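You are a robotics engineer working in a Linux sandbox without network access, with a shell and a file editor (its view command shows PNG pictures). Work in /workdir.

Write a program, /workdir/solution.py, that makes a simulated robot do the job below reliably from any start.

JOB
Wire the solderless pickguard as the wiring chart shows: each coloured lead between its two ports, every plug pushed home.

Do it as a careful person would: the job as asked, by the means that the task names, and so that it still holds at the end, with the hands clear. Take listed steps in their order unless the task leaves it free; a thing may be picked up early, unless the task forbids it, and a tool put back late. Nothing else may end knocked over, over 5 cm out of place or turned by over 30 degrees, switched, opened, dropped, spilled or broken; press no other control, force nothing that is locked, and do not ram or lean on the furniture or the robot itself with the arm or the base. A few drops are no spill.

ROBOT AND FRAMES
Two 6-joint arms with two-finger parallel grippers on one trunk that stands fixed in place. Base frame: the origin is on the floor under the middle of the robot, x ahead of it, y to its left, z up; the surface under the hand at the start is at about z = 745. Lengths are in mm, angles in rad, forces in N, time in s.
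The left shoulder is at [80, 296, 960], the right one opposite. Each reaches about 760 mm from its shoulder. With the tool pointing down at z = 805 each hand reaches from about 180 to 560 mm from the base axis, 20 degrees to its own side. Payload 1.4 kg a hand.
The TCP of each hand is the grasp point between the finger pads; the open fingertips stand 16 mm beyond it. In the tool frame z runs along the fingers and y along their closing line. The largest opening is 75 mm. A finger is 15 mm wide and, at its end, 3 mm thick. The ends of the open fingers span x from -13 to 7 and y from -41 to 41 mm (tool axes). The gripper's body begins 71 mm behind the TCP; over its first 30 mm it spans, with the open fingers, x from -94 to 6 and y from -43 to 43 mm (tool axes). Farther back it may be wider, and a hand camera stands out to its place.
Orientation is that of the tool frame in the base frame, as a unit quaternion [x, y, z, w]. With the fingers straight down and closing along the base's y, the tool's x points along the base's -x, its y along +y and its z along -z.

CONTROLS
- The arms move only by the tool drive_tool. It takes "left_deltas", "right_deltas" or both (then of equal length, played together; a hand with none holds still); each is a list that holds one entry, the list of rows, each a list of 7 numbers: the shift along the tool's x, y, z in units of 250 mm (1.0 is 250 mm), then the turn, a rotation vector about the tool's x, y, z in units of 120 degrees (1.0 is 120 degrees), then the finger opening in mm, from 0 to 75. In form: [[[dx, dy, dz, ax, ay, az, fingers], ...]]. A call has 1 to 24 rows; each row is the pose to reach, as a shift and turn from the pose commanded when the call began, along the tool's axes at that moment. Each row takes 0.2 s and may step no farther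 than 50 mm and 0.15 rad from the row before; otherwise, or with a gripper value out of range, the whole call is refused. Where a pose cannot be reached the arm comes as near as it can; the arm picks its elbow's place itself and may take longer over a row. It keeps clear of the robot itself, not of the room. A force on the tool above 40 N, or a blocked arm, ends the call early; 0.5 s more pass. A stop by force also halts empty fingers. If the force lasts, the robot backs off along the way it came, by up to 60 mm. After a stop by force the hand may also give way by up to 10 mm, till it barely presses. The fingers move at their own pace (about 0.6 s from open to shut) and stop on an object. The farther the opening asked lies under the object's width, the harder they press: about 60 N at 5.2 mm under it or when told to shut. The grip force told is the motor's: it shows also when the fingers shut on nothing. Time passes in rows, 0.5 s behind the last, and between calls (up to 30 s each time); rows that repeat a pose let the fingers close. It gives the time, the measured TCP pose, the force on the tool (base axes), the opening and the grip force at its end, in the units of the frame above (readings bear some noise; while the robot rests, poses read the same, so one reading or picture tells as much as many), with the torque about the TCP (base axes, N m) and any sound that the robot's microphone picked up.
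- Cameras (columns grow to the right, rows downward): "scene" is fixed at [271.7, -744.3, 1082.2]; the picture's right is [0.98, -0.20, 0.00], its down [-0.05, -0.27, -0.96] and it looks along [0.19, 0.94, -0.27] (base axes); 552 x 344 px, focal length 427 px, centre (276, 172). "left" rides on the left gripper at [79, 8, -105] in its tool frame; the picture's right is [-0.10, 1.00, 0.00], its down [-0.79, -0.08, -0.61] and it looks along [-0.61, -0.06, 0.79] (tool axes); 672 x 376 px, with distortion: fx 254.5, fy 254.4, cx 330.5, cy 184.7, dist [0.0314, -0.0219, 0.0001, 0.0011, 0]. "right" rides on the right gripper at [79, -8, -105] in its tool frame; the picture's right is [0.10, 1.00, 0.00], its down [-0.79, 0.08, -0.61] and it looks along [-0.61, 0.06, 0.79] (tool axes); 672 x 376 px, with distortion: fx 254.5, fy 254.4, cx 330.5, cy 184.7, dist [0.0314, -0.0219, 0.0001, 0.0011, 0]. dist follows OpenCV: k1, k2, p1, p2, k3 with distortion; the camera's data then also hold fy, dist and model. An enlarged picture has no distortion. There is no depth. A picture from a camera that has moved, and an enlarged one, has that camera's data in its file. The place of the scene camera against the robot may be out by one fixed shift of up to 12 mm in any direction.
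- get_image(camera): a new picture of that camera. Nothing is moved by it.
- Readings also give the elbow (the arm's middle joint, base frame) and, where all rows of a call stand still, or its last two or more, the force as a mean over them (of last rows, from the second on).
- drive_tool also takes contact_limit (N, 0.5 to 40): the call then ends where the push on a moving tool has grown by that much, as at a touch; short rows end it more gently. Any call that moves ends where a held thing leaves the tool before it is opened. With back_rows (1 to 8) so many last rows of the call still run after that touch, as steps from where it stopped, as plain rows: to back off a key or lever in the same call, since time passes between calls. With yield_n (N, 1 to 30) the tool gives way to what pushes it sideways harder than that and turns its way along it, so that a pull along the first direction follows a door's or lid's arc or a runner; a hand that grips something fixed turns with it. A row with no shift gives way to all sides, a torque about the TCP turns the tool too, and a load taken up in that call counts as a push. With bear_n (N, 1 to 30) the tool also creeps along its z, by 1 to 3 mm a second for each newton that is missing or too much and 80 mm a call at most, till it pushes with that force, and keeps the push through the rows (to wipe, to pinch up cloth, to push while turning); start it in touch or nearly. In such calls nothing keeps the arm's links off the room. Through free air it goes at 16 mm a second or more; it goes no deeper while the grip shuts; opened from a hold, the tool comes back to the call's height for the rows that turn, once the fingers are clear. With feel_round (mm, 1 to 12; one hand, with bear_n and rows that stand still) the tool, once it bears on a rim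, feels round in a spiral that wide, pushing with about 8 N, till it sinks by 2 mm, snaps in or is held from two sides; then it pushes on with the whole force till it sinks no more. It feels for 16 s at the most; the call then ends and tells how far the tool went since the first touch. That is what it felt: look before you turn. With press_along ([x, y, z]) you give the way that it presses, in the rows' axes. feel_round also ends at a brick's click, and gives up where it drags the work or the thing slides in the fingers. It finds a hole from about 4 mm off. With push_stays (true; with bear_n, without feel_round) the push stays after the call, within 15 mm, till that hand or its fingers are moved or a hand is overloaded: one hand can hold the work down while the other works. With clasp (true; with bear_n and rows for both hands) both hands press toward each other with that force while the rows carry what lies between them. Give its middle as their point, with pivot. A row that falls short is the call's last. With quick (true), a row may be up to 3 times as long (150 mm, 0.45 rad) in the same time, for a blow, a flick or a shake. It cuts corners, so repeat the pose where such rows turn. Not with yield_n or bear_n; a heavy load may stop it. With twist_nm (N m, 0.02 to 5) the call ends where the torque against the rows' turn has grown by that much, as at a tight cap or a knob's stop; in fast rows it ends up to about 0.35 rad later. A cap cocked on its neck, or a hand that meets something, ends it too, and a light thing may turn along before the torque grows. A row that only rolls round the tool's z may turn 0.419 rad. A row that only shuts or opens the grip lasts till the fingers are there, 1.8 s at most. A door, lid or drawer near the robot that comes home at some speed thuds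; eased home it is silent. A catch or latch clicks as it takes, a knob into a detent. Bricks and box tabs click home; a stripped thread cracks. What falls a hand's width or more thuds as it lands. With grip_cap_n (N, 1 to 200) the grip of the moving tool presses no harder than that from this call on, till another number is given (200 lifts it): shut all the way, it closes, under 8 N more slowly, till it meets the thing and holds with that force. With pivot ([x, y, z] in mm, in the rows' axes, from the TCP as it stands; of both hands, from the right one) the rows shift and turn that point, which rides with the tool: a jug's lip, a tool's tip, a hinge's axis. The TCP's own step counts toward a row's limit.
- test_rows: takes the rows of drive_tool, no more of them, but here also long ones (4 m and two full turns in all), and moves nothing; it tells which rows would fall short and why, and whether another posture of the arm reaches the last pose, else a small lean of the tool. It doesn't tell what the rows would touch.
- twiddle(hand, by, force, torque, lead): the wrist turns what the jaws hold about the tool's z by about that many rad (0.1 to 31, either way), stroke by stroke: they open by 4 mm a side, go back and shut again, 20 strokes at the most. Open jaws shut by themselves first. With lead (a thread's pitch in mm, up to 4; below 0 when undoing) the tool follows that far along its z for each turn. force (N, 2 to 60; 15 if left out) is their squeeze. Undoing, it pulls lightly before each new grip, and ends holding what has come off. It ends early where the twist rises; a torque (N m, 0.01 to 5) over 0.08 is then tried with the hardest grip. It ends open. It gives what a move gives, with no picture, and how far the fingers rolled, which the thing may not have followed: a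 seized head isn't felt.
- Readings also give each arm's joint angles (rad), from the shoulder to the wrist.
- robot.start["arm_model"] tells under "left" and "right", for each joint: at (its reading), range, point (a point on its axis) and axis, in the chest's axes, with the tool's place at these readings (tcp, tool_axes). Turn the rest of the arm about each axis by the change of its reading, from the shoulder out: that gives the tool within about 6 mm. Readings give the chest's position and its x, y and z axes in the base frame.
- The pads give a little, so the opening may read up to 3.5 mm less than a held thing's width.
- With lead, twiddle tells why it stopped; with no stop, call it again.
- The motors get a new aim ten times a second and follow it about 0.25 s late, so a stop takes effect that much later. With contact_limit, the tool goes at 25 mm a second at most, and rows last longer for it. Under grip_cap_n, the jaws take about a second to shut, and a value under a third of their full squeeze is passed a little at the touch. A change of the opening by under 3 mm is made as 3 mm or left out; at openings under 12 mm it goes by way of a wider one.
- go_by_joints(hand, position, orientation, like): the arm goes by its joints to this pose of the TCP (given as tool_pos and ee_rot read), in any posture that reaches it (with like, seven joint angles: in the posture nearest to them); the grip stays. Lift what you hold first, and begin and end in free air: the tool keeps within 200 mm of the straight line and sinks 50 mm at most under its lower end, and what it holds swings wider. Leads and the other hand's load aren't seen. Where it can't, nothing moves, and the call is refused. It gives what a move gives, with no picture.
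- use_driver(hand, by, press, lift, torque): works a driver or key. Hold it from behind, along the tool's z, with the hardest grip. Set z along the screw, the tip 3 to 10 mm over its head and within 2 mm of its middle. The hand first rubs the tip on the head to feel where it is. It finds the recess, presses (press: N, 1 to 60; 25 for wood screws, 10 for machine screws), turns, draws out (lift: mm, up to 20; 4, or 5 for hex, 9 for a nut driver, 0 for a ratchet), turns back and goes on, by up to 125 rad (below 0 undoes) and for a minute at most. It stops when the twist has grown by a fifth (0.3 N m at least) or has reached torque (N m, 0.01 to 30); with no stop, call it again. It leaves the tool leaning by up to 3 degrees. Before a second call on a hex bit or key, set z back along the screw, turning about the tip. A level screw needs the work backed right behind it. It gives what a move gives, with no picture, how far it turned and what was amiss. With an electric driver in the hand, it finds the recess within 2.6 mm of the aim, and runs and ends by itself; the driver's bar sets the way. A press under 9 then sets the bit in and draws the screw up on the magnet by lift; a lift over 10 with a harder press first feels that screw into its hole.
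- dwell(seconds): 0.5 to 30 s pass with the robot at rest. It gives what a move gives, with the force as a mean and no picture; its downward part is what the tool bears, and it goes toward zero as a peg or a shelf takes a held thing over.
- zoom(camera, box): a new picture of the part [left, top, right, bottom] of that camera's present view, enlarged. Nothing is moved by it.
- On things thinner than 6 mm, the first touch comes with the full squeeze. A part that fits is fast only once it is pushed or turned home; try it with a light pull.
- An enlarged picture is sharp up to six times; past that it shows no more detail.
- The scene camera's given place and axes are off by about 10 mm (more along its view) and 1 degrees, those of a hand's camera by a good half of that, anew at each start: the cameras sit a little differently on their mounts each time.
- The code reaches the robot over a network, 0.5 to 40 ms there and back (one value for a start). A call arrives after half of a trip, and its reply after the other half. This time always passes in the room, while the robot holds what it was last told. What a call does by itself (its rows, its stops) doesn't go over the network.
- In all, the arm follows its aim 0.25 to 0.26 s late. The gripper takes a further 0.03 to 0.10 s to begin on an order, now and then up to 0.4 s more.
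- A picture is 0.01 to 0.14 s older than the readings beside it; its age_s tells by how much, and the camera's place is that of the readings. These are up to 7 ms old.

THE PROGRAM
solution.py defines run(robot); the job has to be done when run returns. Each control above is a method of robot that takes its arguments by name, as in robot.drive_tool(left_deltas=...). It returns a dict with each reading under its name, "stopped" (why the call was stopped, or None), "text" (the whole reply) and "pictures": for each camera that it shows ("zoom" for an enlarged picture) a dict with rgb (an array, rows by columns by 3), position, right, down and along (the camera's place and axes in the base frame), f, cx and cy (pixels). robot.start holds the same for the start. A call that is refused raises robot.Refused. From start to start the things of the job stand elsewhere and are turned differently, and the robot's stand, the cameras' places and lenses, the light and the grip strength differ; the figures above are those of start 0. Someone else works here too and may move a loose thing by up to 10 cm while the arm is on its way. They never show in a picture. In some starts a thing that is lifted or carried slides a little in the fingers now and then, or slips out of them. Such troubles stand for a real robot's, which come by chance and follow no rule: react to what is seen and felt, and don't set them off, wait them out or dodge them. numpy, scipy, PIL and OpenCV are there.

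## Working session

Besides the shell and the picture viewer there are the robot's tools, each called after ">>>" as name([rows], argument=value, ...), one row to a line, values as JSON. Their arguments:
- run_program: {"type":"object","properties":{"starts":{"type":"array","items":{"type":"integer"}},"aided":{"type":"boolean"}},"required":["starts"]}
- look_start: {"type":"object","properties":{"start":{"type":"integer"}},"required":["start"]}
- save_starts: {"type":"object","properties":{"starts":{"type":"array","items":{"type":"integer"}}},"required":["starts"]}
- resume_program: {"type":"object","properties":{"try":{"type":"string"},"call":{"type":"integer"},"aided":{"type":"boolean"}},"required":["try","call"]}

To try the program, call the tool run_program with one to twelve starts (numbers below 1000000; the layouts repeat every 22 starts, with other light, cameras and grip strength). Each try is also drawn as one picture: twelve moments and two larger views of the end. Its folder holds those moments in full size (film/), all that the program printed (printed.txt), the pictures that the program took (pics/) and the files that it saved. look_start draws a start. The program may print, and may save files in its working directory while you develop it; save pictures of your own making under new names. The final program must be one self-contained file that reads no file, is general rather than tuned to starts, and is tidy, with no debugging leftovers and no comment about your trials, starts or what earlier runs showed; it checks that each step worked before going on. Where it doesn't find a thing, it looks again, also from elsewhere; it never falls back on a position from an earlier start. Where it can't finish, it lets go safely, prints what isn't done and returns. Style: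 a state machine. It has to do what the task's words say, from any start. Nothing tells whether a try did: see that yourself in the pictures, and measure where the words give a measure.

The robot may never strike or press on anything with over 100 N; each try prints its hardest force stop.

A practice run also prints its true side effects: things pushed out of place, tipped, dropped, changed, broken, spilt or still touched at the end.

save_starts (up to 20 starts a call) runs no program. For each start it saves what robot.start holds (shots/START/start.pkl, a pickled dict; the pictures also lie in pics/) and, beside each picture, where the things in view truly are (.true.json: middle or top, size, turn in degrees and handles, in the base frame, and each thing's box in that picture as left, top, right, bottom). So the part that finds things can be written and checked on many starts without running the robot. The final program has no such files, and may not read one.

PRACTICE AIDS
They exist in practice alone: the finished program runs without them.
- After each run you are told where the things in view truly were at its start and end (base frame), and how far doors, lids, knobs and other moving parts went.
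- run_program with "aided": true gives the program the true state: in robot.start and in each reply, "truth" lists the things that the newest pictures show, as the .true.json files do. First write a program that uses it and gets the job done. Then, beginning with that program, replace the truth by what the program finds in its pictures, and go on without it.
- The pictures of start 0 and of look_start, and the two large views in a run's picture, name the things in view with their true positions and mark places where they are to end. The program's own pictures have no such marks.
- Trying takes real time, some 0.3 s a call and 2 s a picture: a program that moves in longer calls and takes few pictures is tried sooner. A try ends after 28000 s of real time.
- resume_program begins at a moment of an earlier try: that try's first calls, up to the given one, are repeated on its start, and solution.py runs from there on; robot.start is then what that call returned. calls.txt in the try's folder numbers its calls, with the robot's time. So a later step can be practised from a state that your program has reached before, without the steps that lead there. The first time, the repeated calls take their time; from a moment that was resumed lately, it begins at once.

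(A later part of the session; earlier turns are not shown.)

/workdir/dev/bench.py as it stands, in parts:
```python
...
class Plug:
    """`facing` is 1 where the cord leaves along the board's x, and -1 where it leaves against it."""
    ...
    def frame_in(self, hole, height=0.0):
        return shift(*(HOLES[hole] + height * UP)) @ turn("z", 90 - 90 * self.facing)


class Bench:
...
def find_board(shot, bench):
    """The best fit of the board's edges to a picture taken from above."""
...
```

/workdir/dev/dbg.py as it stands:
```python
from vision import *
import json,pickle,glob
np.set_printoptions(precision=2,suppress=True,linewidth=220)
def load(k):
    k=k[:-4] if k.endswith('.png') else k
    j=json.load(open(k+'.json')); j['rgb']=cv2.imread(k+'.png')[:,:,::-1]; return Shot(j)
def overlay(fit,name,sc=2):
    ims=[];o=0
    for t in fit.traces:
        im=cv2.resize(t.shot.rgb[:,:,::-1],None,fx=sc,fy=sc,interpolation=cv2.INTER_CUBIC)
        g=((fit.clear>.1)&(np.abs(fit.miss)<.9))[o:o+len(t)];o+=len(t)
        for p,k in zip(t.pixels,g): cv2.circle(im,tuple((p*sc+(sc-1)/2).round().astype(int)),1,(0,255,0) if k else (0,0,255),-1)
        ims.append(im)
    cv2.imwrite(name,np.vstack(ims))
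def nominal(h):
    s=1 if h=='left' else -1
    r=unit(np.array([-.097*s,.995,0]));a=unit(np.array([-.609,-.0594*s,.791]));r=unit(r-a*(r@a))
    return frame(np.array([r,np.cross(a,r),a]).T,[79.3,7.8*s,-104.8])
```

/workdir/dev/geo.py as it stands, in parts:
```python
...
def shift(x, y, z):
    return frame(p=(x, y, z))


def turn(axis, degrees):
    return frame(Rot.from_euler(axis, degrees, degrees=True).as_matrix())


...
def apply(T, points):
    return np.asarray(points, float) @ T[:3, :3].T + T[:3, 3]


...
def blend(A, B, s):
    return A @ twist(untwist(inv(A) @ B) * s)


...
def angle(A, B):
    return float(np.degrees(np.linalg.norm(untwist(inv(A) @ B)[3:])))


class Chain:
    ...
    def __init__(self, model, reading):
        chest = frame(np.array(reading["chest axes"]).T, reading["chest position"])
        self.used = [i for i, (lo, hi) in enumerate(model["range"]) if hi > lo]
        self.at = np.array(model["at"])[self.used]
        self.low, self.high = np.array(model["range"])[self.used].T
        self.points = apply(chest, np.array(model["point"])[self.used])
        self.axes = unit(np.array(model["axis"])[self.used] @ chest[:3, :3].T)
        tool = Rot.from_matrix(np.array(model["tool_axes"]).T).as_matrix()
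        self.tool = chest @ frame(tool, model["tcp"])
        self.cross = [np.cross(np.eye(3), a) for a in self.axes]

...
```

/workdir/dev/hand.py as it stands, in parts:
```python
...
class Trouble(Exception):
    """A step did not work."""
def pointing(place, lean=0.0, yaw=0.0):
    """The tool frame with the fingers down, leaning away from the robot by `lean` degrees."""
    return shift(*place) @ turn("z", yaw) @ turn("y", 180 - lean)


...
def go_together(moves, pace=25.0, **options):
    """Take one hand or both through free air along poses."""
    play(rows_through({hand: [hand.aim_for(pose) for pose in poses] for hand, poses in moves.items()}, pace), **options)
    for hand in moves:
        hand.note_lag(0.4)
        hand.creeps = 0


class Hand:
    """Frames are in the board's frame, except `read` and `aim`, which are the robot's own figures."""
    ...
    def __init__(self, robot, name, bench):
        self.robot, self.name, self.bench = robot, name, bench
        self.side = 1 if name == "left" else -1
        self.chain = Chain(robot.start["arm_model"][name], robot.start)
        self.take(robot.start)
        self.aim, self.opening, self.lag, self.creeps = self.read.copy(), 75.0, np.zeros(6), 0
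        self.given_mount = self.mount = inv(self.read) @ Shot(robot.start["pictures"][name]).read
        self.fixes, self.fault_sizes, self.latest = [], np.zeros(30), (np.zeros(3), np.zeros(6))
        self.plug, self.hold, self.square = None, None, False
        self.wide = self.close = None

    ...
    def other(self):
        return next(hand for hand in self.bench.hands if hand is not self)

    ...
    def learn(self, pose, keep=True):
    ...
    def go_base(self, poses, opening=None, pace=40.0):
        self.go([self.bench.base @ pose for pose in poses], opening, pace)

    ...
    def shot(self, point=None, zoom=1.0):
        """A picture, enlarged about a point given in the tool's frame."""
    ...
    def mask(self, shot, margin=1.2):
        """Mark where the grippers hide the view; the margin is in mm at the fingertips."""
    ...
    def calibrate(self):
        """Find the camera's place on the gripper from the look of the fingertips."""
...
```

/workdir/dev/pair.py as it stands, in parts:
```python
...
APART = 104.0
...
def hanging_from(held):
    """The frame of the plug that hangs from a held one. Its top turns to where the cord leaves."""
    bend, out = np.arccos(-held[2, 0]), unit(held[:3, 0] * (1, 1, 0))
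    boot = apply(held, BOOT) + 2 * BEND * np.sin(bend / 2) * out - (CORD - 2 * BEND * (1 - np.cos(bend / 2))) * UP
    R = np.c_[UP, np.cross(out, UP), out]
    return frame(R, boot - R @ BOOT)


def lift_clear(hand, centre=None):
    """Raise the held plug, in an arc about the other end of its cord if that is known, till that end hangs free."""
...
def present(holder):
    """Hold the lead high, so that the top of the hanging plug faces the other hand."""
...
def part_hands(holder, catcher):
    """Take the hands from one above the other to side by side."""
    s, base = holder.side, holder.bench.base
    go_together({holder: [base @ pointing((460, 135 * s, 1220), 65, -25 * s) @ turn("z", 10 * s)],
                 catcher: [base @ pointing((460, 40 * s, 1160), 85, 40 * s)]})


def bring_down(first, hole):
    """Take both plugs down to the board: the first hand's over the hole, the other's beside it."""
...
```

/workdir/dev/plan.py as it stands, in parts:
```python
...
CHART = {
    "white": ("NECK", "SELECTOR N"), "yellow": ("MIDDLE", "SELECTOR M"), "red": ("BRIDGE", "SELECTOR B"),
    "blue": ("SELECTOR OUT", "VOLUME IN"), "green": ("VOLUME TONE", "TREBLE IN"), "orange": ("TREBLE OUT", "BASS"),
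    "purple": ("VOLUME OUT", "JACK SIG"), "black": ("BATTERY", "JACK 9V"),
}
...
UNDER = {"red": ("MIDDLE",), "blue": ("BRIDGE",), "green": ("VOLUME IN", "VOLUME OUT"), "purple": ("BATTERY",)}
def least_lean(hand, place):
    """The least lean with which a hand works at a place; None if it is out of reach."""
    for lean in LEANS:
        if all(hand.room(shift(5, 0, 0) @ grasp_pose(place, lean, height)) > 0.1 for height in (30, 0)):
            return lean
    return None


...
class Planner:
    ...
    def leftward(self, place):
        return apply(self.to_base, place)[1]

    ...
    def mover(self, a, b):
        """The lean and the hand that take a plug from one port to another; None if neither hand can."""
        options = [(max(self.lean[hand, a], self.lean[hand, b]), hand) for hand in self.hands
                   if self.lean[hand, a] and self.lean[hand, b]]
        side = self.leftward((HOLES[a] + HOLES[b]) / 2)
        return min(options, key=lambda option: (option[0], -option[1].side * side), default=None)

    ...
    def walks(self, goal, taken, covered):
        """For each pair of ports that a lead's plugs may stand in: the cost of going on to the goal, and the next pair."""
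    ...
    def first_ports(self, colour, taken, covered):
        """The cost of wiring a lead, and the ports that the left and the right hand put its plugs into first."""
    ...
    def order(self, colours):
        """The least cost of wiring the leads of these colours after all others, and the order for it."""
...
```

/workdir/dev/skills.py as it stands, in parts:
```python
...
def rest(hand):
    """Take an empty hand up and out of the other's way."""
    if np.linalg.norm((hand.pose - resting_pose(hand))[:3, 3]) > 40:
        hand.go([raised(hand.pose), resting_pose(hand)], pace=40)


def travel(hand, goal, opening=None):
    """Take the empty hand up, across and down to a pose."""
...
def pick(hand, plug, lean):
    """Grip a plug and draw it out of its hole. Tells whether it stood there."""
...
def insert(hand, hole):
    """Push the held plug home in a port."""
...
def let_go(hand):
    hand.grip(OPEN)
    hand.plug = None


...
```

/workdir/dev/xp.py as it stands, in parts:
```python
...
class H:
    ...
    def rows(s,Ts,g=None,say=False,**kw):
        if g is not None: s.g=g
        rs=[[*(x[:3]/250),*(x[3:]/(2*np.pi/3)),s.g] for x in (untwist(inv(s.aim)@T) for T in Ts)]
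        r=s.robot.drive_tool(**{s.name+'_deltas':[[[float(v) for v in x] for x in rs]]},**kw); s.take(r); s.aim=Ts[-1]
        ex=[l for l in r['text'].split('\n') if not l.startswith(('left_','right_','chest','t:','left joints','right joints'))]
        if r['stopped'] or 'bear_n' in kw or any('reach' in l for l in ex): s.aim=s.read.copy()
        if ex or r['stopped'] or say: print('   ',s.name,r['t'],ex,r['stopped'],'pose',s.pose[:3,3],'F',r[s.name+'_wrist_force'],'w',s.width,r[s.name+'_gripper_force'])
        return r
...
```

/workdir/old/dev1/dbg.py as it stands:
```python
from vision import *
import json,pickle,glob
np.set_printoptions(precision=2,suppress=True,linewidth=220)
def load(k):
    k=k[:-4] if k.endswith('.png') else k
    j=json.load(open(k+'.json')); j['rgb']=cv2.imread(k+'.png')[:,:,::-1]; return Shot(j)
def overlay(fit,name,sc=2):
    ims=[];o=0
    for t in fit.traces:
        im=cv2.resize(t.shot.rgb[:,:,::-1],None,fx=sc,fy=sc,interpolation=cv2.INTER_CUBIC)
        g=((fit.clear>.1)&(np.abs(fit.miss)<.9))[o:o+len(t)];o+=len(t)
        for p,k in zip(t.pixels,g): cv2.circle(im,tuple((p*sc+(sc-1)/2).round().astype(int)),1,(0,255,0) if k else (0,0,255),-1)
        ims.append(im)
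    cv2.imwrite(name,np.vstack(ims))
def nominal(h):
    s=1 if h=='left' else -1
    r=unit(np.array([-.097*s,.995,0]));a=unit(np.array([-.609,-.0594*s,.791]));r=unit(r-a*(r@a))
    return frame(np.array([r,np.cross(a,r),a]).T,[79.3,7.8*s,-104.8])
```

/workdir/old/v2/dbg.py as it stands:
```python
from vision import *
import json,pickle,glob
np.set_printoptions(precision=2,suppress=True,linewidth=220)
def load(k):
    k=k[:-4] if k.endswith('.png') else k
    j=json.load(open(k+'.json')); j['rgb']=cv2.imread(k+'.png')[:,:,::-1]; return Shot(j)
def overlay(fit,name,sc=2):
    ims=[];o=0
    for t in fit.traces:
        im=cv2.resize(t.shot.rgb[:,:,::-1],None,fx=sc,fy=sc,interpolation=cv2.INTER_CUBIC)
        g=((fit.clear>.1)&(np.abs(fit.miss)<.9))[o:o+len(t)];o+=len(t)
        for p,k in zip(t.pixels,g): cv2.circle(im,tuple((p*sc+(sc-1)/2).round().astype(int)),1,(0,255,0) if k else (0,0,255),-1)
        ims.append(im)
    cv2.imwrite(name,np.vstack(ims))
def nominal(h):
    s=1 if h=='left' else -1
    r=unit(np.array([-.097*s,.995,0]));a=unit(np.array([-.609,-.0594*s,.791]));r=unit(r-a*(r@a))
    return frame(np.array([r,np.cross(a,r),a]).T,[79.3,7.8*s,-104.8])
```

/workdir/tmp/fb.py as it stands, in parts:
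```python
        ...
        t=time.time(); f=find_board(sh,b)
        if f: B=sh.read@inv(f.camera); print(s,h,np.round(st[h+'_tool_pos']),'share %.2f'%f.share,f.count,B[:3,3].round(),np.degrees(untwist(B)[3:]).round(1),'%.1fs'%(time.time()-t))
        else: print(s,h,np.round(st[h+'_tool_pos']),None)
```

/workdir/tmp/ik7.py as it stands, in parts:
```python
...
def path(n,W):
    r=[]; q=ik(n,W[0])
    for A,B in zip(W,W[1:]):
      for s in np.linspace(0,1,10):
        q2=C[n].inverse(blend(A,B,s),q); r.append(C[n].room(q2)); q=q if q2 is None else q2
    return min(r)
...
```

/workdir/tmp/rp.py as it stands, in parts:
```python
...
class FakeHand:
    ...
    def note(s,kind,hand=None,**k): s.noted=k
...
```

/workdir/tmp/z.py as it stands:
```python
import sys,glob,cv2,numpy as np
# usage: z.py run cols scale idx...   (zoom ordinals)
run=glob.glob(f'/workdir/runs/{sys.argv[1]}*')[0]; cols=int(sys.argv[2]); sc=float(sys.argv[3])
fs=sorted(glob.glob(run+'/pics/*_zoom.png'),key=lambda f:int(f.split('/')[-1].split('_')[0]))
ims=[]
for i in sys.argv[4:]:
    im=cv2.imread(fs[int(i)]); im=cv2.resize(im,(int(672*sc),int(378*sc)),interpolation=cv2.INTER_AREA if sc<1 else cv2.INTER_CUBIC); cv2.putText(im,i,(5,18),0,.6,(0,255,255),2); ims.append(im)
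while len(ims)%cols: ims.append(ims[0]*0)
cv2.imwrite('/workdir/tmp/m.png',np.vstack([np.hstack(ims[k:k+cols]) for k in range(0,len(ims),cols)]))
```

```bash
cd /workdir && cat > dev/machine.py <<'E'
from collections import Counter
from enum import Enum
from plan import *

# ---------------------------------------------------------------------------
# The state machine
# ---------------------------------------------------------------------------

State = Enum("State", "SURVEY CHOOSE TAKE CATCH LOWER SEAT WALK CHECK RECOVER DONE")
MAX_SETBACKS = 7


class Job:
    """Each state is the method of its name, and returns the next state."""

    def __init__(self, robot):
        self.robot, self.bench = robot, Bench()
        self.hands = self.bench.hands = [Hand(robot, name, self.bench) for name in ("left", "right")]
        self.planner, self.order, self.colour, self.targets, self.first = None, [], None, {}, None
        self.setbacks = Counter()

    def run(self):
        state = State.SURVEY
        while state is not State.DONE:
            self.bench.note('state', job=self, state=state)  # DEV
            try:
                state = getattr(self, state.name.lower())()
            except (Trouble, self.robot.Refused) as trouble:
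                print(f"{state.name}: {trouble}")
                self.bench.note('trouble', job=self, trouble=trouble)  # DEV
                state = State.RECOVER

    @property
    def lead(self):
        return [plug for plug in self.bench.plugs if plug.colour == self.colour]

    def wired(self, colour):
        return {plug.hole for plug in self.bench.plugs if plug.colour == colour} == set(CHART[colour])

    def obstacles(self):
        """The ports that other leads stand in, and those that their cords may lie on."""
        others = [plug for plug in self.bench.plugs if plug.colour != self.colour and plug.hole in PORTS]
        return frozenset(plug.hole for plug in others), frozenset(port for plug in others for port in UNDER.get(plug.colour, ()))

    def survey(self):
        go_together({hand: [pointing((290, 330 * hand.side, 990), 20)] for hand in self.hands}, pace=40)
        for hand in self.hands:
            hand.calibrate()
        go_together({hand: [pointing((320, 125 * hand.side, 975), 5)] for hand in self.hands}, pace=40)
        fits = [find_board(hand.mask(hand.shot(), 3), self.bench) for hand in self.hands]
        boards = [hand.read @ hand.mount @ inv(fit.camera) for hand, fit in zip(self.hands, fits)]
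        middle = blend(*boards, 0.5)
        self.bench.base = inv(shift(*middle[:3, 3]) @ turn("z", np.arctan2(middle[1, 0], middle[0, 0]) / DEGREE))
        for hand, fit in zip(self.hands, fits):
            self.bench.note('board', hand, fit=fit)  # DEV
            hand.learn(fit.camera @ inv(hand.mount))
            hand.close = hand.shot(apply(inv(hand.pose), (0, 262 * hand.side, 20)), 3)
            self.bench.note('rack', hand, pics=[hand.close.picture['index']], camera=fit.camera)  # DEV
        for colour, y in zip("yellow blue white red orange black green purple".split(), RACK_ROWS):
            self.bench.plugs += [Plug(colour, 1, f"rack -80 {y:+d}"), Plug(colour, -1, f"rack +80 {y:+d}")]
        self.planner = Planner(self.bench)
        self.order = self.planner.order(frozenset(CHART))[1]
        return State.CHOOSE

    def choose(self):
        todo = [colour for colour in self.order if not self.wired(colour) and self.setbacks[colour] < MAX_SETBACKS]
        if not todo:
            return State.CHECK
        self.colour = todo[0]
        if all(plug.hole in PORTS for plug in self.lead):
            return State.WALK
        ports = self.planner.first_ports(self.colour, *self.obstacles())[1]
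        if ports is None:
            raise Trouble(f"the ports of the {self.colour} lead are out of reach")
        self.targets = dict(zip(self.hands, ports))
        return State.TAKE

    def lean_for(self, hand):
        return self.planner.lean[hand, self.targets[hand]]

    def take(self):
        plug, partner = sorted(self.lead, key=lambda plug: (plug.hole is None, plug.facing < 0))
        if plug.hole is None:
            raise Trouble(f"the {self.colour} lead is loose")
        place = HOLES[plug.hole]
        side = self.planner.leftward(place)
        lean, hand = min(((least_lean(hand, place) or 99, hand) for hand in self.hands), key=lambda o: (o[0], -o[1].side * side))
        if not pick(hand, plug, max(lean, self.lean_for(hand))):
            return State.TAKE
        centre = apply(partner.frame_in(partner.hole), BOOT) if partner.hole else None
        partner.hole = None
        lift_clear(hand, centre)
        return State.CATCH

    def catch(self):
        holder = next(hand for hand in self.hands if hand.plug)
        catcher = holder.other
        present(holder)
        hanging = shift(0, 0, 5) @ hanging_from(holder.pose @ holder.hold)
        catch(catcher, self.bench.partner(holder.plug), hanging, self.lean_for(catcher))
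        part_hands(holder, catcher)
        if holder.square:
            return State.LOWER
        holder.go_base([pointing((450, 135 * holder.side, 1110), 50, -15 * holder.side)])
        let_go(holder)
        rest(holder)
        return State.CATCH

    def lower(self):
        off_middle = lambda hand: abs(self.planner.leftward(HOLES[self.targets[hand]]) - hand.side * APART / 2)
        self.first = min(self.hands, key=off_middle)
        bring_down(self.first, self.targets[self.first])
        return State.SEAT

    def seat(self):
        hand = self.first if self.first.plug else self.first.other
        if not hand.other.plug:
            rest(hand.other)
            hand.fix()
        seat(hand, self.targets[hand])
        return State.SEAT if hand.other.plug else State.CHOOSE

    def walk(self):
        ports = tuple(plug.hole for plug in self.lead)
        after = self.planner.walks(CHART[self.colour], *self.obstacles())[ports][1]
        plug, goal = next((plug, goal) for plug, goal in zip(self.lead, after) if plug.hole != goal)
        lean, self.first = self.planner.mover(plug.hole, goal)
        self.targets[self.first] = goal
        if pick(self.first, plug, lean):
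            seat(self.first, goal)
        return State.CHOOSE

    def check(self):
        for hand in self.hands:
            rest(hand)
        return State.DONE

    def recover(self):
        return State.DONE


def run(robot):
    Job(robot).run()
E
cat > dev/devlog.py <<'E'
"""development logging"""
import machine
from machine import *
import pickle,time,traceback
np.set_printoptions(precision=2,suppress=True,linewidth=220)
class Spy:
    def __init__(s,robot): s.r=robot; s.start=robot.start; s.Refused=robot.Refused; s.n=0; s.z=-1; s.last=robot.start
    def __getattr__(s,k):
        f=getattr(s.r,k)
        def g(**kw):
            r=f(**kw); s.n+=1; s.lastany=r; s.last=r if 't' in r else s.last
            if k=='zoom': s.z+=1; r['pictures']['zoom']['index']=s.z
            return r
        return g
def snapshot(job):
    hs=[{k:(job.bench.plugs.index(v) if k=='plug' and v else v) for k,v in vars(h).items() if k not in('robot','bench','wide','close')} for h in job.hands]
    return dict(hands=hs,base=job.bench.base,plugs=[dict(vars(p)) for p in job.bench.plugs],order=job.order,colour=job.colour,targets={h.name:t for h,t in job.targets.items()},first=job.first and job.first.name,setbacks=job.setbacks.copy(),lean=job.planner and {(h.name,p):l for (h,p),l in job.planner.lean.items()})
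def restore(job,s):
    b=job.bench; b.base=s['base']; b.plugs=[]
    for d in s['plugs']: p=Plug(d['colour'],d['facing']); vars(p).update(d); b.plugs.append(p)
    N={h.name:h for h in job.hands}
    for h,d in zip(job.hands,s['hands']):
        vars(h).update(d); h.plug=None if d['plug'] is None else b.plugs[d['plug']]
    job.order,job.colour,job.setbacks=s['order'],s['colour'],s['setbacks']; job.targets={N[k]:v for k,v in s['targets'].items()}; job.first=N.get(s['first'])
    job.planner=Planner(b); job.planner.lean={(N[h],p):l for (h,p),l in s['lean'].items()}
class Log:
    def __init__(s,spy,hook=None): s.spy=spy; s.ev=[]; s.f=open('notes.txt','w'); s.hook=hook; s.snaps={}; s.t0=time.time(); s.c0=time.process_time()
    def say(s,*a): print(f"{s.spy.n} t{s.spy.last['t']}",*a,file=s.f,flush=True)
    def __call__(s,kind,hand=None,**k):
        if kind in('state','trouble'):
            job=k['job']; s.snaps[s.spy.n]=pickle.dumps((snapshot(job),k['state'].name if kind=='state' else 'RECOVER'))
            if kind=='state': s.say('=====',k['state'].name,job.colour,list(job.targets.values()),'real %.0f cpu %.0f'%(time.time()-s.t0,time.process_time()-s.c0))
            else: s.say('!!!!! TROUBLE',k['trouble'])
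            if s.hook: s.hook(kind,job,k.get('state'))
            return
        e=dict(kind=kind,n=s.spy.n); fit=k.pop('fit',None); plug=k.pop('plug',None)
        if hand is not None: e.update(hand=hand.name,mount=hand.mount,width=hand.width,read=hand.read,joints=hand.joints,pose=hand.pose,plugs=[(p.colour,p.facing,p.hole) for p in hand.bench.plugs])
        if fit is not None: e.update(camera=fit.camera,share=fit.share,count=fit.count,pics=[t.shot.picture.get('index') for t in getattr(fit,'traces',[])])
        if plug is not None: e['plug']=(plug.colour,plug.facing,plug.hole)
        h=hand.name[0] if hand else ''
        if kind=='drive':
            ex=[l for l in hand.text.split('\n') if not l.startswith(('left_','right_','chest','t:','left joints','right joints'))]
            if ex or k['reply']['stopped']: s.say(h,'drive',ex,k['reply']['stopped'],'F',hand.force,'w',hand.width)
            return
        e.update(k); s.ev.append(e)
        if kind=='fix':
            T=fit.camera@inv(hand.mount); P=k['prior']@inv(hand.mount)
            s.say(h,'  fix',T[:3,3],'jump',T[:3,3]-P[:3,3],'%.1f deg share %.2f'%(angle(T,P),fit.share),fit.count,e['pics'],'w',hand.width)
        elif 'frame' in k:
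            F=k['frame']; s.say(h,'   ',kind,e.get('plug',''),F[:3,3],'up',np.degrees(F[:3,2][:2]),'yaw %.0f'%np.degrees(np.arctan2(F[1,0],F[0,0])),'share %.2f'%fit.share,fit.count,e['pics'])
        elif fit is not None: s.say(h,kind,fit.camera[:3,3],'share %.2f'%fit.share,fit.count,e['pics'])
        else: s.say(h,'    ',kind,*[f'{a}={np.round(b,2) if isinstance(b,(float,np.ndarray)) else b}' for a,b in k.items() if a!='camera'])
    def save(s): pickle.dump(s.ev,open('log.pkl','wb')); pickle.dump(s.snaps,open('snaps.pkl','wb'))
def launch(robot,hook=None,resume=None,body=None,state=None):
    """resume=(run folder prefix, call number as in notes.txt)"""
    import glob
    spy=Spy(robot); first=None
    if resume:
        snap,first=pickle.loads(pickle.load(open(glob.glob(f'/workdir/runs/{resume[0]}*')[0]+'/snaps.pkl','rb'))[resume[1]])
        spy.start=dict(pickle.load(open('/workdir/shots/0/start.pkl','rb'))); spy.n=resume[1]; spy.last=robot.start if 't' in robot.start else {'t':0}
    job=Job(spy); log=job.bench.note=Log(spy,hook)
    if resume: restore(job,snap); first=State[state or first]; job.survey=lambda: first
    try:
        if body: body(job)
        else: job.run()
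    except StopIteration: pass
    finally: log.say('END real %.0f cpu %.0f'%(time.time()-log.t0,time.process_time()-log.c0)); log.save()
    return job
def overview(job,y=0,x=-60,z=150,hand=None):
    hand=hand or job.hands[int(job.planner.leftward((x,y,0))<0)]
    travel(hand,pointing((x,y,z),20),75); s=hand.shot((20,0,90),2); job.bench.note('OVERVIEW',hand,pics=[s.picture['index']])
def scene(job,p,zoom=3):
    c=job.robot.start['pictures']['scene']; bench=job.bench
    d=apply(inv(bench.base),p)-c['position'];u=c['cx']+c['f']*d@c['right']/(d@c['along']);v=c['cy']+c['f']*d@c['down']/(d@c['along']);w,h=276/zoom,172/zoom
    u=np.clip(u,w,552-w);v=np.clip(v,h,344-h)
    r=job.robot.zoom(camera='scene',box=[int(u-w),int(v-h),int(u+w),int(v+h)]); bench.note.say('SCENE',r['pictures']['zoom']['index']); return r
E
cat > solution.py <<'E'
import sys; sys.path.insert(0,'/workdir/dev')
from devlog import *
seen=set()
def hook(kind,job,state):
    if kind=='trouble': scene(job,(0,0,100),1.5); raise StopIteration
    if state is State.SEAT and all(h.plug for h in job.hands): scene(job,HOLES[job.targets[job.first]]+(0,0,40),1.6)
    if state is State.CHOOSE and job.colour and job.wired(job.colour) and job.colour not in seen:
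        seen.add(job.colour); overview(job,y=np.mean([PORTS[p][1] for p in CHART[job.colour]])*.7)
def run(robot): launch(robot,hook)
E
cat > tmp/sim.py <<'E'
# crude kinematic dry run without pictures: checks that the code paths run and that rows are legal
E
python3 -c "
import sys; sys.path.insert(0,'dev')
import devlog"
```

```text
(no output)
```

>>> run_program(starts=[0])

```text
start 0: the program ran to its end; ended at 745 s after 604 calls; force stops 0; side effects: lm red lead b is still touched; picture: runs/021_start0/film.png
truly, at the start (base frame, mm): white lead middle [420.0, 326.0, 759.0]; white plug middle [340.0, 326.0, 758.0], turned 0.0 degrees; white plug middle [500.0, 326.0, 758.0], turned 180.0 degrees; yellow lead middle [420.0, 250.0, 759.0]; yellow plug middle [340.0, 250.0, 758.0], turned 0.0 degrees; yellow plug middle [500.0, 250.0, 758.0], turned 180.0 degrees; red lead middle [420.0, 364.0, 759.0]; red plug middle [340.0, 364.0, 758.0], turned 0.0 degrees; red plug middle [500.0, 364.0, 758.0], turned 180.0 degrees; blue lead middle [420.0, 288.0, 759.0]; blue plug middle [340.0, 288.0, 758.0], turned 0.0 degrees; blue plug middle [500.0, 288.0, 758.0], turned 180.0 degrees; green lead middle [420.0, -236.0, 759.0]; green plug middle [340.0, -236.0, 758.0], turned 0.0 degrees; green plug middle [500.0, -236.0, 758.0], turned 180.0 degrees; orange lead middle [420.0, -160.0, 759.0]
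truly, at the end (base frame, mm): white lead middle [436.0, 126.0, 793.0]; white plug middle [383.0, 144.0, 801.0], turned 0.0 degrees; white plug middle [440.0, 135.0, 801.0], turned 1.0 degrees; yellow lead middle [432.0, 84.0, 796.0]; yellow plug middle [383.0, 116.0, 801.0], turned 0.0 degrees; yellow plug middle [440.0, 77.0, 801.0], turned 0.0 degrees; red lead middle [436.0, 54.0, 794.0]; red plug middle [383.0, 88.0, 801.0], turned 0.0 degrees; red plug middle [440.0, 19.0, 810.0], turned 2.0 degrees; blue lead middle [420.0, 288.0, 759.0]; blue plug middle [340.0, 288.0, 758.0], turned 0.0 degrees; blue plug middle [500.0, 288.0, 758.0], turned 180.0 degrees; green lead middle [420.0, -236.0, 759.0]; green plug middle [340.0, -236.0, 758.0], turned 0.0 degrees; green plug middle [500.0, -236.0, 758.0], turned 180.0 degrees; orange lead middle [366.0, -54.0, 800.0]
SEAT: the red plug does not go into BRIDGE
```

```bash
cd /workdir; grep -E "=====|push|sunk|TROUBLE|lost|OVERVIEW|SCENE|END|calib|board|rack " runs/021*/notes.txt | cut -c1-150
```

```text
0 t0.0 ===== SURVEY None [] real 0 cpu 0
2 t2.2 l calibrate [  75.92    8.73 -109.89] share 0.92 96 [0]
3 t2.2 r calibrate [ 78.7   -9.64 -97.85] share 0.90 96 [1]
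6 t4.2 l board [-179.07   89.08  342.62] share 0.83 1892 [2]
7 t4.2 l      rack pics=[4]
7 t4.2 r board [-190.38 -176.78  324.74] share 0.77 1965 [3]
8 t4.2 r      rack pics=[5]
8 t4.2 ===== CHOOSE None [] real 10 cpu 2
8 t4.2 ===== TAKE black ['JACK 9V', 'BATTERY'] real 10 cpu 2
14 t10.9 r     standing ('black', 1, 'rack -80 -243') [ -80.1  -242.78   14.17] up [-0.67 -1.05] yaw 1 share 0.63 179 [8]
24 t24.1 ===== CATCH black ['JACK 9V', 'BATTERY'] real 37 cpu 3
40 t46.7 ===== LOWER black ['JACK 9V', 'BATTERY'] real 79 cpu 4
45 t51.5 ===== SEAT black ['JACK 9V', 'BATTERY'] real 93 cpu 4
46 t51.5 SCENE 23
54 t64.1 r      push depth=15 force=13.0 snapped=True
57 t65.0 r      sunk nose=[ 0.05  0.16 -7.08] F=[-1.8 -0.9  2.8]
59 t68.3 ===== SEAT black ['JACK 9V', 'BATTERY'] real 129 cpu 5
74 t90.7 l      push depth=24 force=22.1 snapped=False
77 t92.4 l      sunk nose=[-1.13 -0.42  0.26] F=[-3.8  3.1  0.3]
83 t101.7 l      push depth=18 force=11.9 snapped=True
86 t102.9 l      sunk nose=[ 0.3  -0.16 -6.32] F=[-4.  4.  0.]
88 t105.8 ===== CHOOSE black ['JACK 9V', 'BATTERY'] real 205 cpu 6
93 t112.6 r      OVERVIEW pics=[42]
93 t112.6 ===== TAKE orange ['TREBLE OUT', 'BASS'] real 213 cpu 6
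98 t115.7 r     standing ('orange', 1, 'rack -80 -205') [ -81.04 -205.57   13.84] up [0.79 0.12] yaw 0 share 0.70 179 [45]
106 t126.7 ===== CATCH orange ['TREBLE OUT', 'BASS'] real 236 cpu 7
118 t145.0 ===== LOWER orange ['TREBLE OUT', 'BASS'] real 264 cpu 8
123 t150.0 ===== SEAT orange ['TREBLE OUT', 'BASS'] real 277 cpu 9
124 t150.0 SCENE 57
132 t162.4 r      push depth=15 force=29.0 snapped=False
135 t163.5 r      sunk nose=[ 1.76  0.53 -0.24] F=[-2.4 -1.7 10. ]
140 t171.8 r      push depth=15 force=19.6 snapped=True
143 t172.7 r      sunk nose=[-0.66  0.7  -6.97] F=[-1.6 -1.7  4.8]
145 t176.2 ===== SEAT orange ['TREBLE OUT', 'BASS'] real 329 cpu 10
156 t195.3 l      push depth=18 force=22.3 snapped=False
159 t196.6 l      sunk nose=[ 0.54 -0.65 -1.68] F=[-1.   2.3  2.6]
167 t207.4 l      push depth=15 force=9.5 snapped=True
170 t208.3 l      sunk nose=[-0.98 -0.16 -7.03] F=[-3.   2.2  2. ]
172 t211.2 ===== CHOOSE orange ['TREBLE OUT', 'BASS'] real 401 cpu 11
177 t217.6 r      OVERVIEW pics=[80]
177 t217.6 ===== TAKE purple ['VOLUME OUT', 'JACK SIG'] real 408 cpu 11
182 t221.5 r     standing ('purple', 1, 'rack -80 -319') [ -81.33 -319.07   14.19] up [2.52 0.42] yaw -0 share 0.79 179 [83]
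190 t232.6 ===== CATCH purple ['VOLUME OUT', 'JACK SIG'] real 430 cpu 12
202 t250.6 ===== LOWER purple ['VOLUME OUT', 'JACK SIG'] real 460 cpu 13
207 t255.5 ===== SEAT purple ['VOLUME OUT', 'JACK SIG'] real 473 cpu 13
208 t255.5 SCENE 95
216 t268.1 r      push depth=15 force=7.2 snapped=True
219 t269.1 r      sunk nose=[ 0.05 -0.14 -9.1 ] F=[-3.7 -1.2  0.4]
221 t272.0 ===== SEAT purple ['VOLUME OUT', 'JACK SIG'] real 507 cpu 14
232 t290.4 l      push depth=18 force=27.0 snapped=False
235 t291.8 l      sunk nose=[ 2.47 -0.38  1.85] F=[-2.9  2.9  6.3]
241 t301.2 l      push depth=18 force=22.2 snapped=False
244 t302.5 l      sunk nose=[ 1.03 -1.03  1.86] F=[-3.2  1.1  5. ]
249 t310.8 l      push depth=15 force=23.8 snapped=False
252 t311.9 l      sunk nose=[ 3.08 -0.28  1.75] F=[0.2 0.1 9.2]
257 t320.5 l      push depth=15 force=22.8 snapped=False
260 t321.6 l      sunk nose=[ 0.94 -0.01  2.  ] F=[-0.6  0.8  6.4]
265 t329.9 l      push depth=15 force=23.6 snapped=False
268 t331.2 l      sunk nose=[1.3  1.26 2.3 ] F=[-3.5  2.3  8. ]
273 t339.6 l      push depth=15 force=23.4 snapped=False
276 t340.7 l      sunk nose=[ 0.76 -1.04  2.52] F=[-2.9  1.8  7.8]
282 t350.3 l      push depth=18 force=25.8 snapped=False
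285 t351.6 l      sunk nose=[2.36 0.59 2.39] F=[-1.9  2.9  7.5]
290 t359.9 l      push depth=15 force=15.7 snapped=True
293 t360.9 l      sunk nose=[-2.15  0.01 -4.35] F=[-4.5  1.7  5.2]
295 t363.5 ===== CHOOSE purple ['VOLUME OUT', 'JACK SIG'] real 715 cpu 18
300 t370.1 r      OVERVIEW pics=[136]
300 t370.1 ===== TAKE white ['SELECTOR N', 'SELECTOR B'] real 722 cpu 18
306 t375.8 l     standing ('white', 1, 'rack -80 +281') [-80.86 281.12  14.47] up [ 0.41 -0.24] yaw -0 share 0.96 179 [139]
316 t388.9 ===== CATCH white ['SELECTOR N', 'SELECTOR B'] real 751 cpu 19
330 t409.2 ===== LOWER white ['SELECTOR N', 'SELECTOR B'] real 791 cpu 20
335 t413.9 ===== SEAT white ['SELECTOR N', 'SELECTOR B'] real 804 cpu 20
336 t413.9 SCENE 153
344 t426.5 l      push depth=15 force=21.0 snapped=True
347 t427.4 l      sunk nose=[-1.21 -0.12 -6.59] F=[-0.7  0.7  8.7]
349 t430.4 ===== SEAT white ['SELECTOR N', 'SELECTOR B'] real 833 cpu 21
359 t447.4 r      push depth=15 force=11.6 snapped=True
362 t448.4 r      sunk nose=[ 0.32  0.11 -6.99] F=[-3.  -2.8  0.1]
364 t451.3 ===== CHOOSE white ['SELECTOR N', 'SELECTOR B'] real 869 cpu 21
364 t451.3 ===== WALK white ['SELECTOR N', 'SELECTOR B'] real 869 cpu 21
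384 t478.1 l      push depth=15 force=11.9 snapped=True
387 t479.0 l      sunk nose=[-0.68  0.11 -7.04] F=[0.4 0.1 4.2]
389 t481.9 ===== CHOOSE white ['NECK', 'SELECTOR B'] real 917 cpu 23
393 t484.3 l      OVERVIEW pics=[177]
393 t484.3 ===== TAKE yellow ['SELECTOR M', 'MIDDLE'] real 921 cpu 23
398 t487.7 l     standing ('yellow', 1, 'rack -80 +205') [-80.87 205.17  14.14] up [ 0.54 -0.39] yaw 0 share 0.88 179 [180]
406 t498.9 ===== CATCH yellow ['SELECTOR M', 'MIDDLE'] real 946 cpu 24
416 t515.1 ===== LOWER yellow ['SELECTOR M', 'MIDDLE'] real 980 cpu 25
421 t519.9 ===== SEAT yellow ['SELECTOR M', 'MIDDLE'] real 997 cpu 25
422 t519.9 SCENE 191
430 t532.2 l      push depth=15 force=19.5 snapped=True
433 t533.2 l      sunk nose=[-0.59  0.03 -7.06] F=[-2.   1.1  5.9]
435 t536.0 ===== SEAT yellow ['SELECTOR M', 'MIDDLE'] real 1034 cpu 25
448 t557.2 r      push depth=24 force=24.0 snapped=False
451 t558.8 r      sunk nose=[-0.38  0.03 -7.33] F=[-0.5 -0.7 -0.1]
459 t569.2 r      push depth=15 force=9.7 snapped=True
462 t570.1 r      sunk nose=[-0.25  0.1  -7.32] F=[1.3 0.5 4.3]
464 t574.0 ===== CHOOSE yellow ['SELECTOR M', 'MIDDLE'] real 1125 cpu 27
469 t580.6 l      OVERVIEW pics=[210]
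469 t580.6 ===== TAKE red ['SELECTOR B', 'BRIDGE'] real 1134 cpu 27
474 t584.8 l     standing ('red', 1, 'rack -80 +319') [-80.93 319.13  14.75] up [ 0.2  -0.16] yaw -0 share 0.85 179 [213]
482 t596.0 ===== CATCH red ['SELECTOR B', 'BRIDGE'] real 1168 cpu 28
498 t618.2 ===== LOWER red ['SELECTOR B', 'BRIDGE'] real 1210 cpu 29
503 t623.0 ===== SEAT red ['SELECTOR B', 'BRIDGE'] real 1226 cpu 29
504 t623.0 SCENE 227
512 t635.4 l      push depth=15 force=18.0 snapped=True
515 t636.4 l      sunk nose=[-0.71 -0.09 -7.28] F=[-1.7 -0.2  6.2]
517 t639.3 ===== SEAT red ['SELECTOR B', 'BRIDGE'] real 1259 cpu 30
529 t659.1 r      push depth=21 force=25.4 snapped=False
532 t660.7 r      sunk nose=[ 0.28 -0.18  2.46] F=[-0.6 -0.1  6.7]
542 t673.6 r      push depth=21 force=25.2 snapped=False
545 t675.1 r      sunk nose=[1.19 0.74 2.51] F=[-3.8 -2.6  4.8]
552 t685.7 r      push depth=21 force=23.1 snapped=False
555 t687.2 r      sunk nose=[ 2.29 -0.11  2.49] F=[-3.7 -2.9  5.1]
560 t695.7 r      push depth=15 force=23.0 snapped=False
563 t696.8 r      sunk nose=[ 0.22 -0.36  2.47] F=[-3.9 -1.8  7.2]
570 t707.5 r      push depth=21 force=22.8 snapped=False
573 t709.1 r      sunk nose=[ 0.45 -0.1   2.47] F=[-3.9 -3.1  5.5]
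583 t722.2 r      push depth=21 force=27.1 snapped=False
586 t723.7 r      sunk nose=[ 2.21 -0.54  2.33] F=[-3.  -2.2  7.4]
591 t732.2 r      push depth=15 force=22.8 snapped=False
594 t733.4 r      sunk nose=[2.4  0.06 2.27] F=[-2.9 -2.7  7.6]
599 t741.9 r      push depth=15 force=22.2 snapped=False
602 t743.0 r      sunk nose=[-0.08  0.55  2.6 ] F=[-1.5 -1.6  8.5]
603 t744.6 !!!!! TROUBLE the red plug does not go into BRIDGE
604 t744.6 SCENE 271
604 t744.6 END real 1490 cpu 34
```

```bash
cd /workdir && python3 tmp/z.py 021 3 0.95 42 80 136 177 210 271 109 111 133 239 241 243
```

```text
(no output)
```

View /workdir/tmp/m.png

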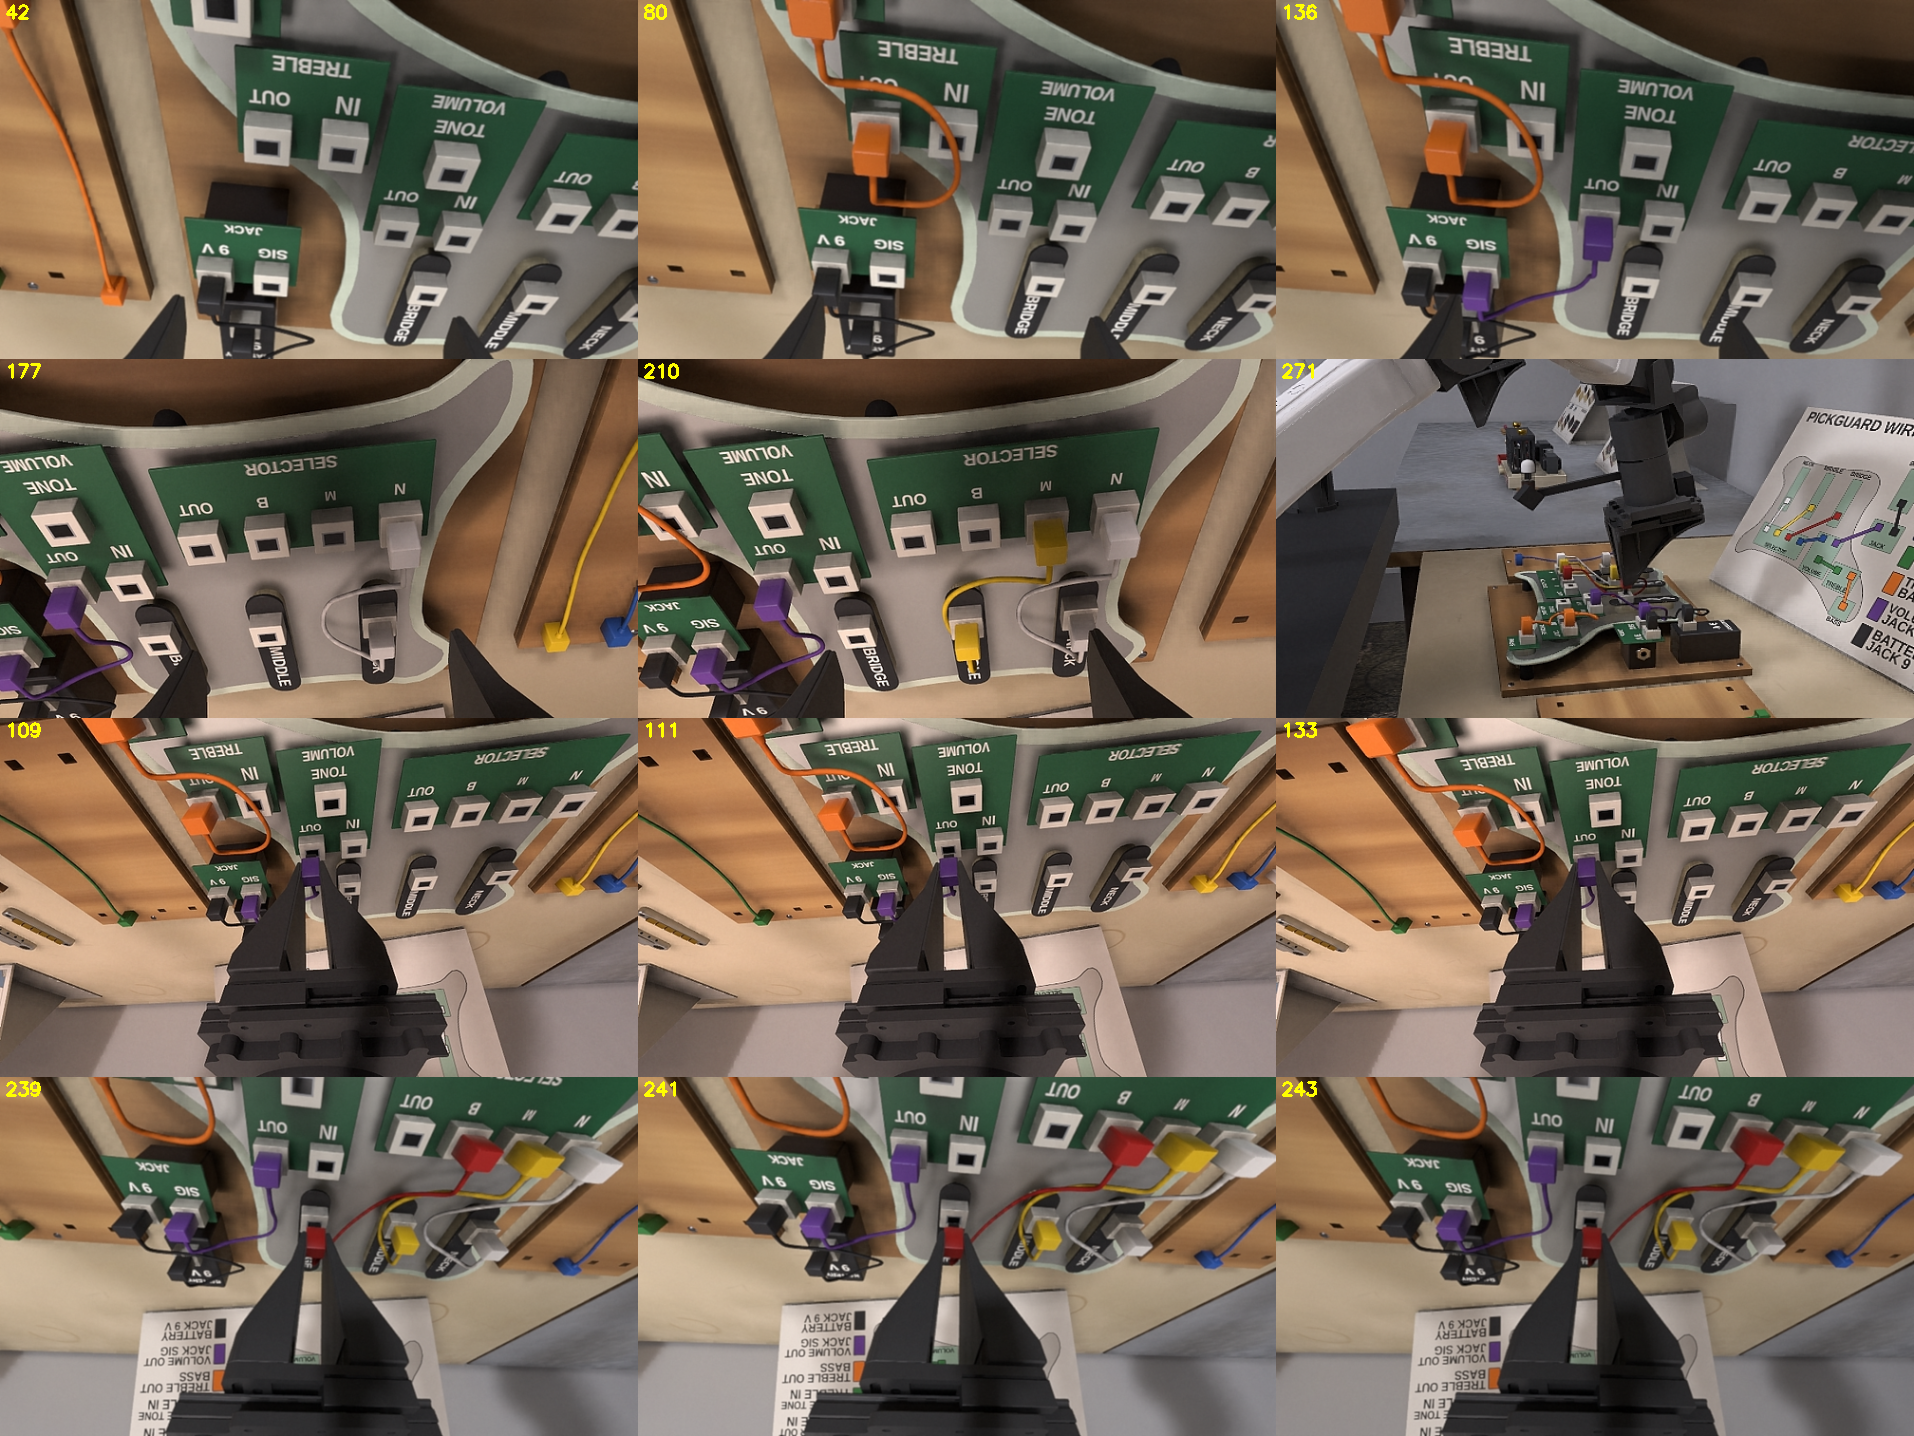

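```bash
cd /workdir && python3 tmp/ov.py 021 3 0.95 110 112 114 240 242 244 222 223 224 && grep -E "hanging|held" runs/021*/notes.txt | cut -c1-150 | awk '{print}' | sed -n 1,400p | grep -E "^(19[0-9]|20[0-9]|2[23][0-9]|4[89][0-9]|52[0-9]|53[0-9]) "
```

```text
193 t240.7 l     hanging  [-3.41 21.17 97.38] up [ -9.55 -12.09] yaw -178 share 0.82 239 [87]
195 t242.9 l     hanging  [ 5.04  2.35 49.72] up [-11.57  -0.96] yaw 180 share 0.84 245 [88]
197 t244.1 l     hanging  [ 5.68  0.45 20.25] up [-11.75  -0.17] yaw 180 share 0.70 251 [89]
199 t246.1 l     hanging  [ 2.3   2.2  20.35] up [-11.28  -0.24] yaw 180 share 0.70 251 [90]
201 t247.5 l     held  [ 3.47  0.2  18.42] up [-9.71  0.07] yaw 180 share 0.60 104 [91]
228 t280.3 l     held  [ 3.86  0.36 18.32] up [-11.83   0.16] yaw 180 share 0.84 105 [104]
235 t291.8 l     held  [ 3.48  0.3  18.24] up [-10.58   0.34] yaw 180 share 0.55 104 [106]
239 t295.3 l     held  [ 3.6   0.18 18.21] up [-11.17   0.22] yaw 180 share 0.56 110 [108]
480 t590.0 l     held  [ 3.82 -0.1  20.48] up [-12.28   0.04] yaw 180 share 0.61 116 [216]
485 t604.0 r     hanging  [  1.36 -24.44  96.77] up [-9.34 12.84] yaw 178 share 0.79 240 [217]
487 t606.3 r     hanging  [ 2.23 -0.66 50.91] up [-11.21   0.4 ] yaw 180 share 0.76 249 [218]
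489 t607.5 r     hanging  [ 6.13  0.24 21.69] up [-11.96   0.46] yaw -180 share 0.82 255 [219]
491 t609.5 r     hanging  [ 3.67 -1.53 19.43] up [-11.95   0.47] yaw -180 share 0.82 256 [220]
493 t611.5 r     hanging  [ 0.09 -0.97 21.36] up [-11.69   0.3 ] yaw -180 share 0.79 257 [221]
495 t613.7 r     hanging  [ 2.8  -1.06 21.12] up [-11.66   0.25] yaw 180 share 0.80 256 [222]
497 t615.0 r     held  [ 4.15 -0.1  18.3 ] up [-8.67  0.19] yaw -180 share 0.65 113 [223]
524 t647.8 r     held  [ 4.19 -0.06 18.07] up [-10.06   0.1 ] yaw 180 share 0.56 115 [236]
532 t660.7 r     held  [ 4.18 -0.19 18.07] up [-10.11   0.41] yaw 180 share 0.52 111 [238]
536 t664.2 r     held  [ 4.79 -0.14 18.1 ] up [-12.2    0.68] yaw -180 share 0.63 115 [240]
539 t666.5 r     held  [ 4.39 -0.22 18.01] up [-10.74   0.97] yaw -180 share 0.53 111 [242]
```

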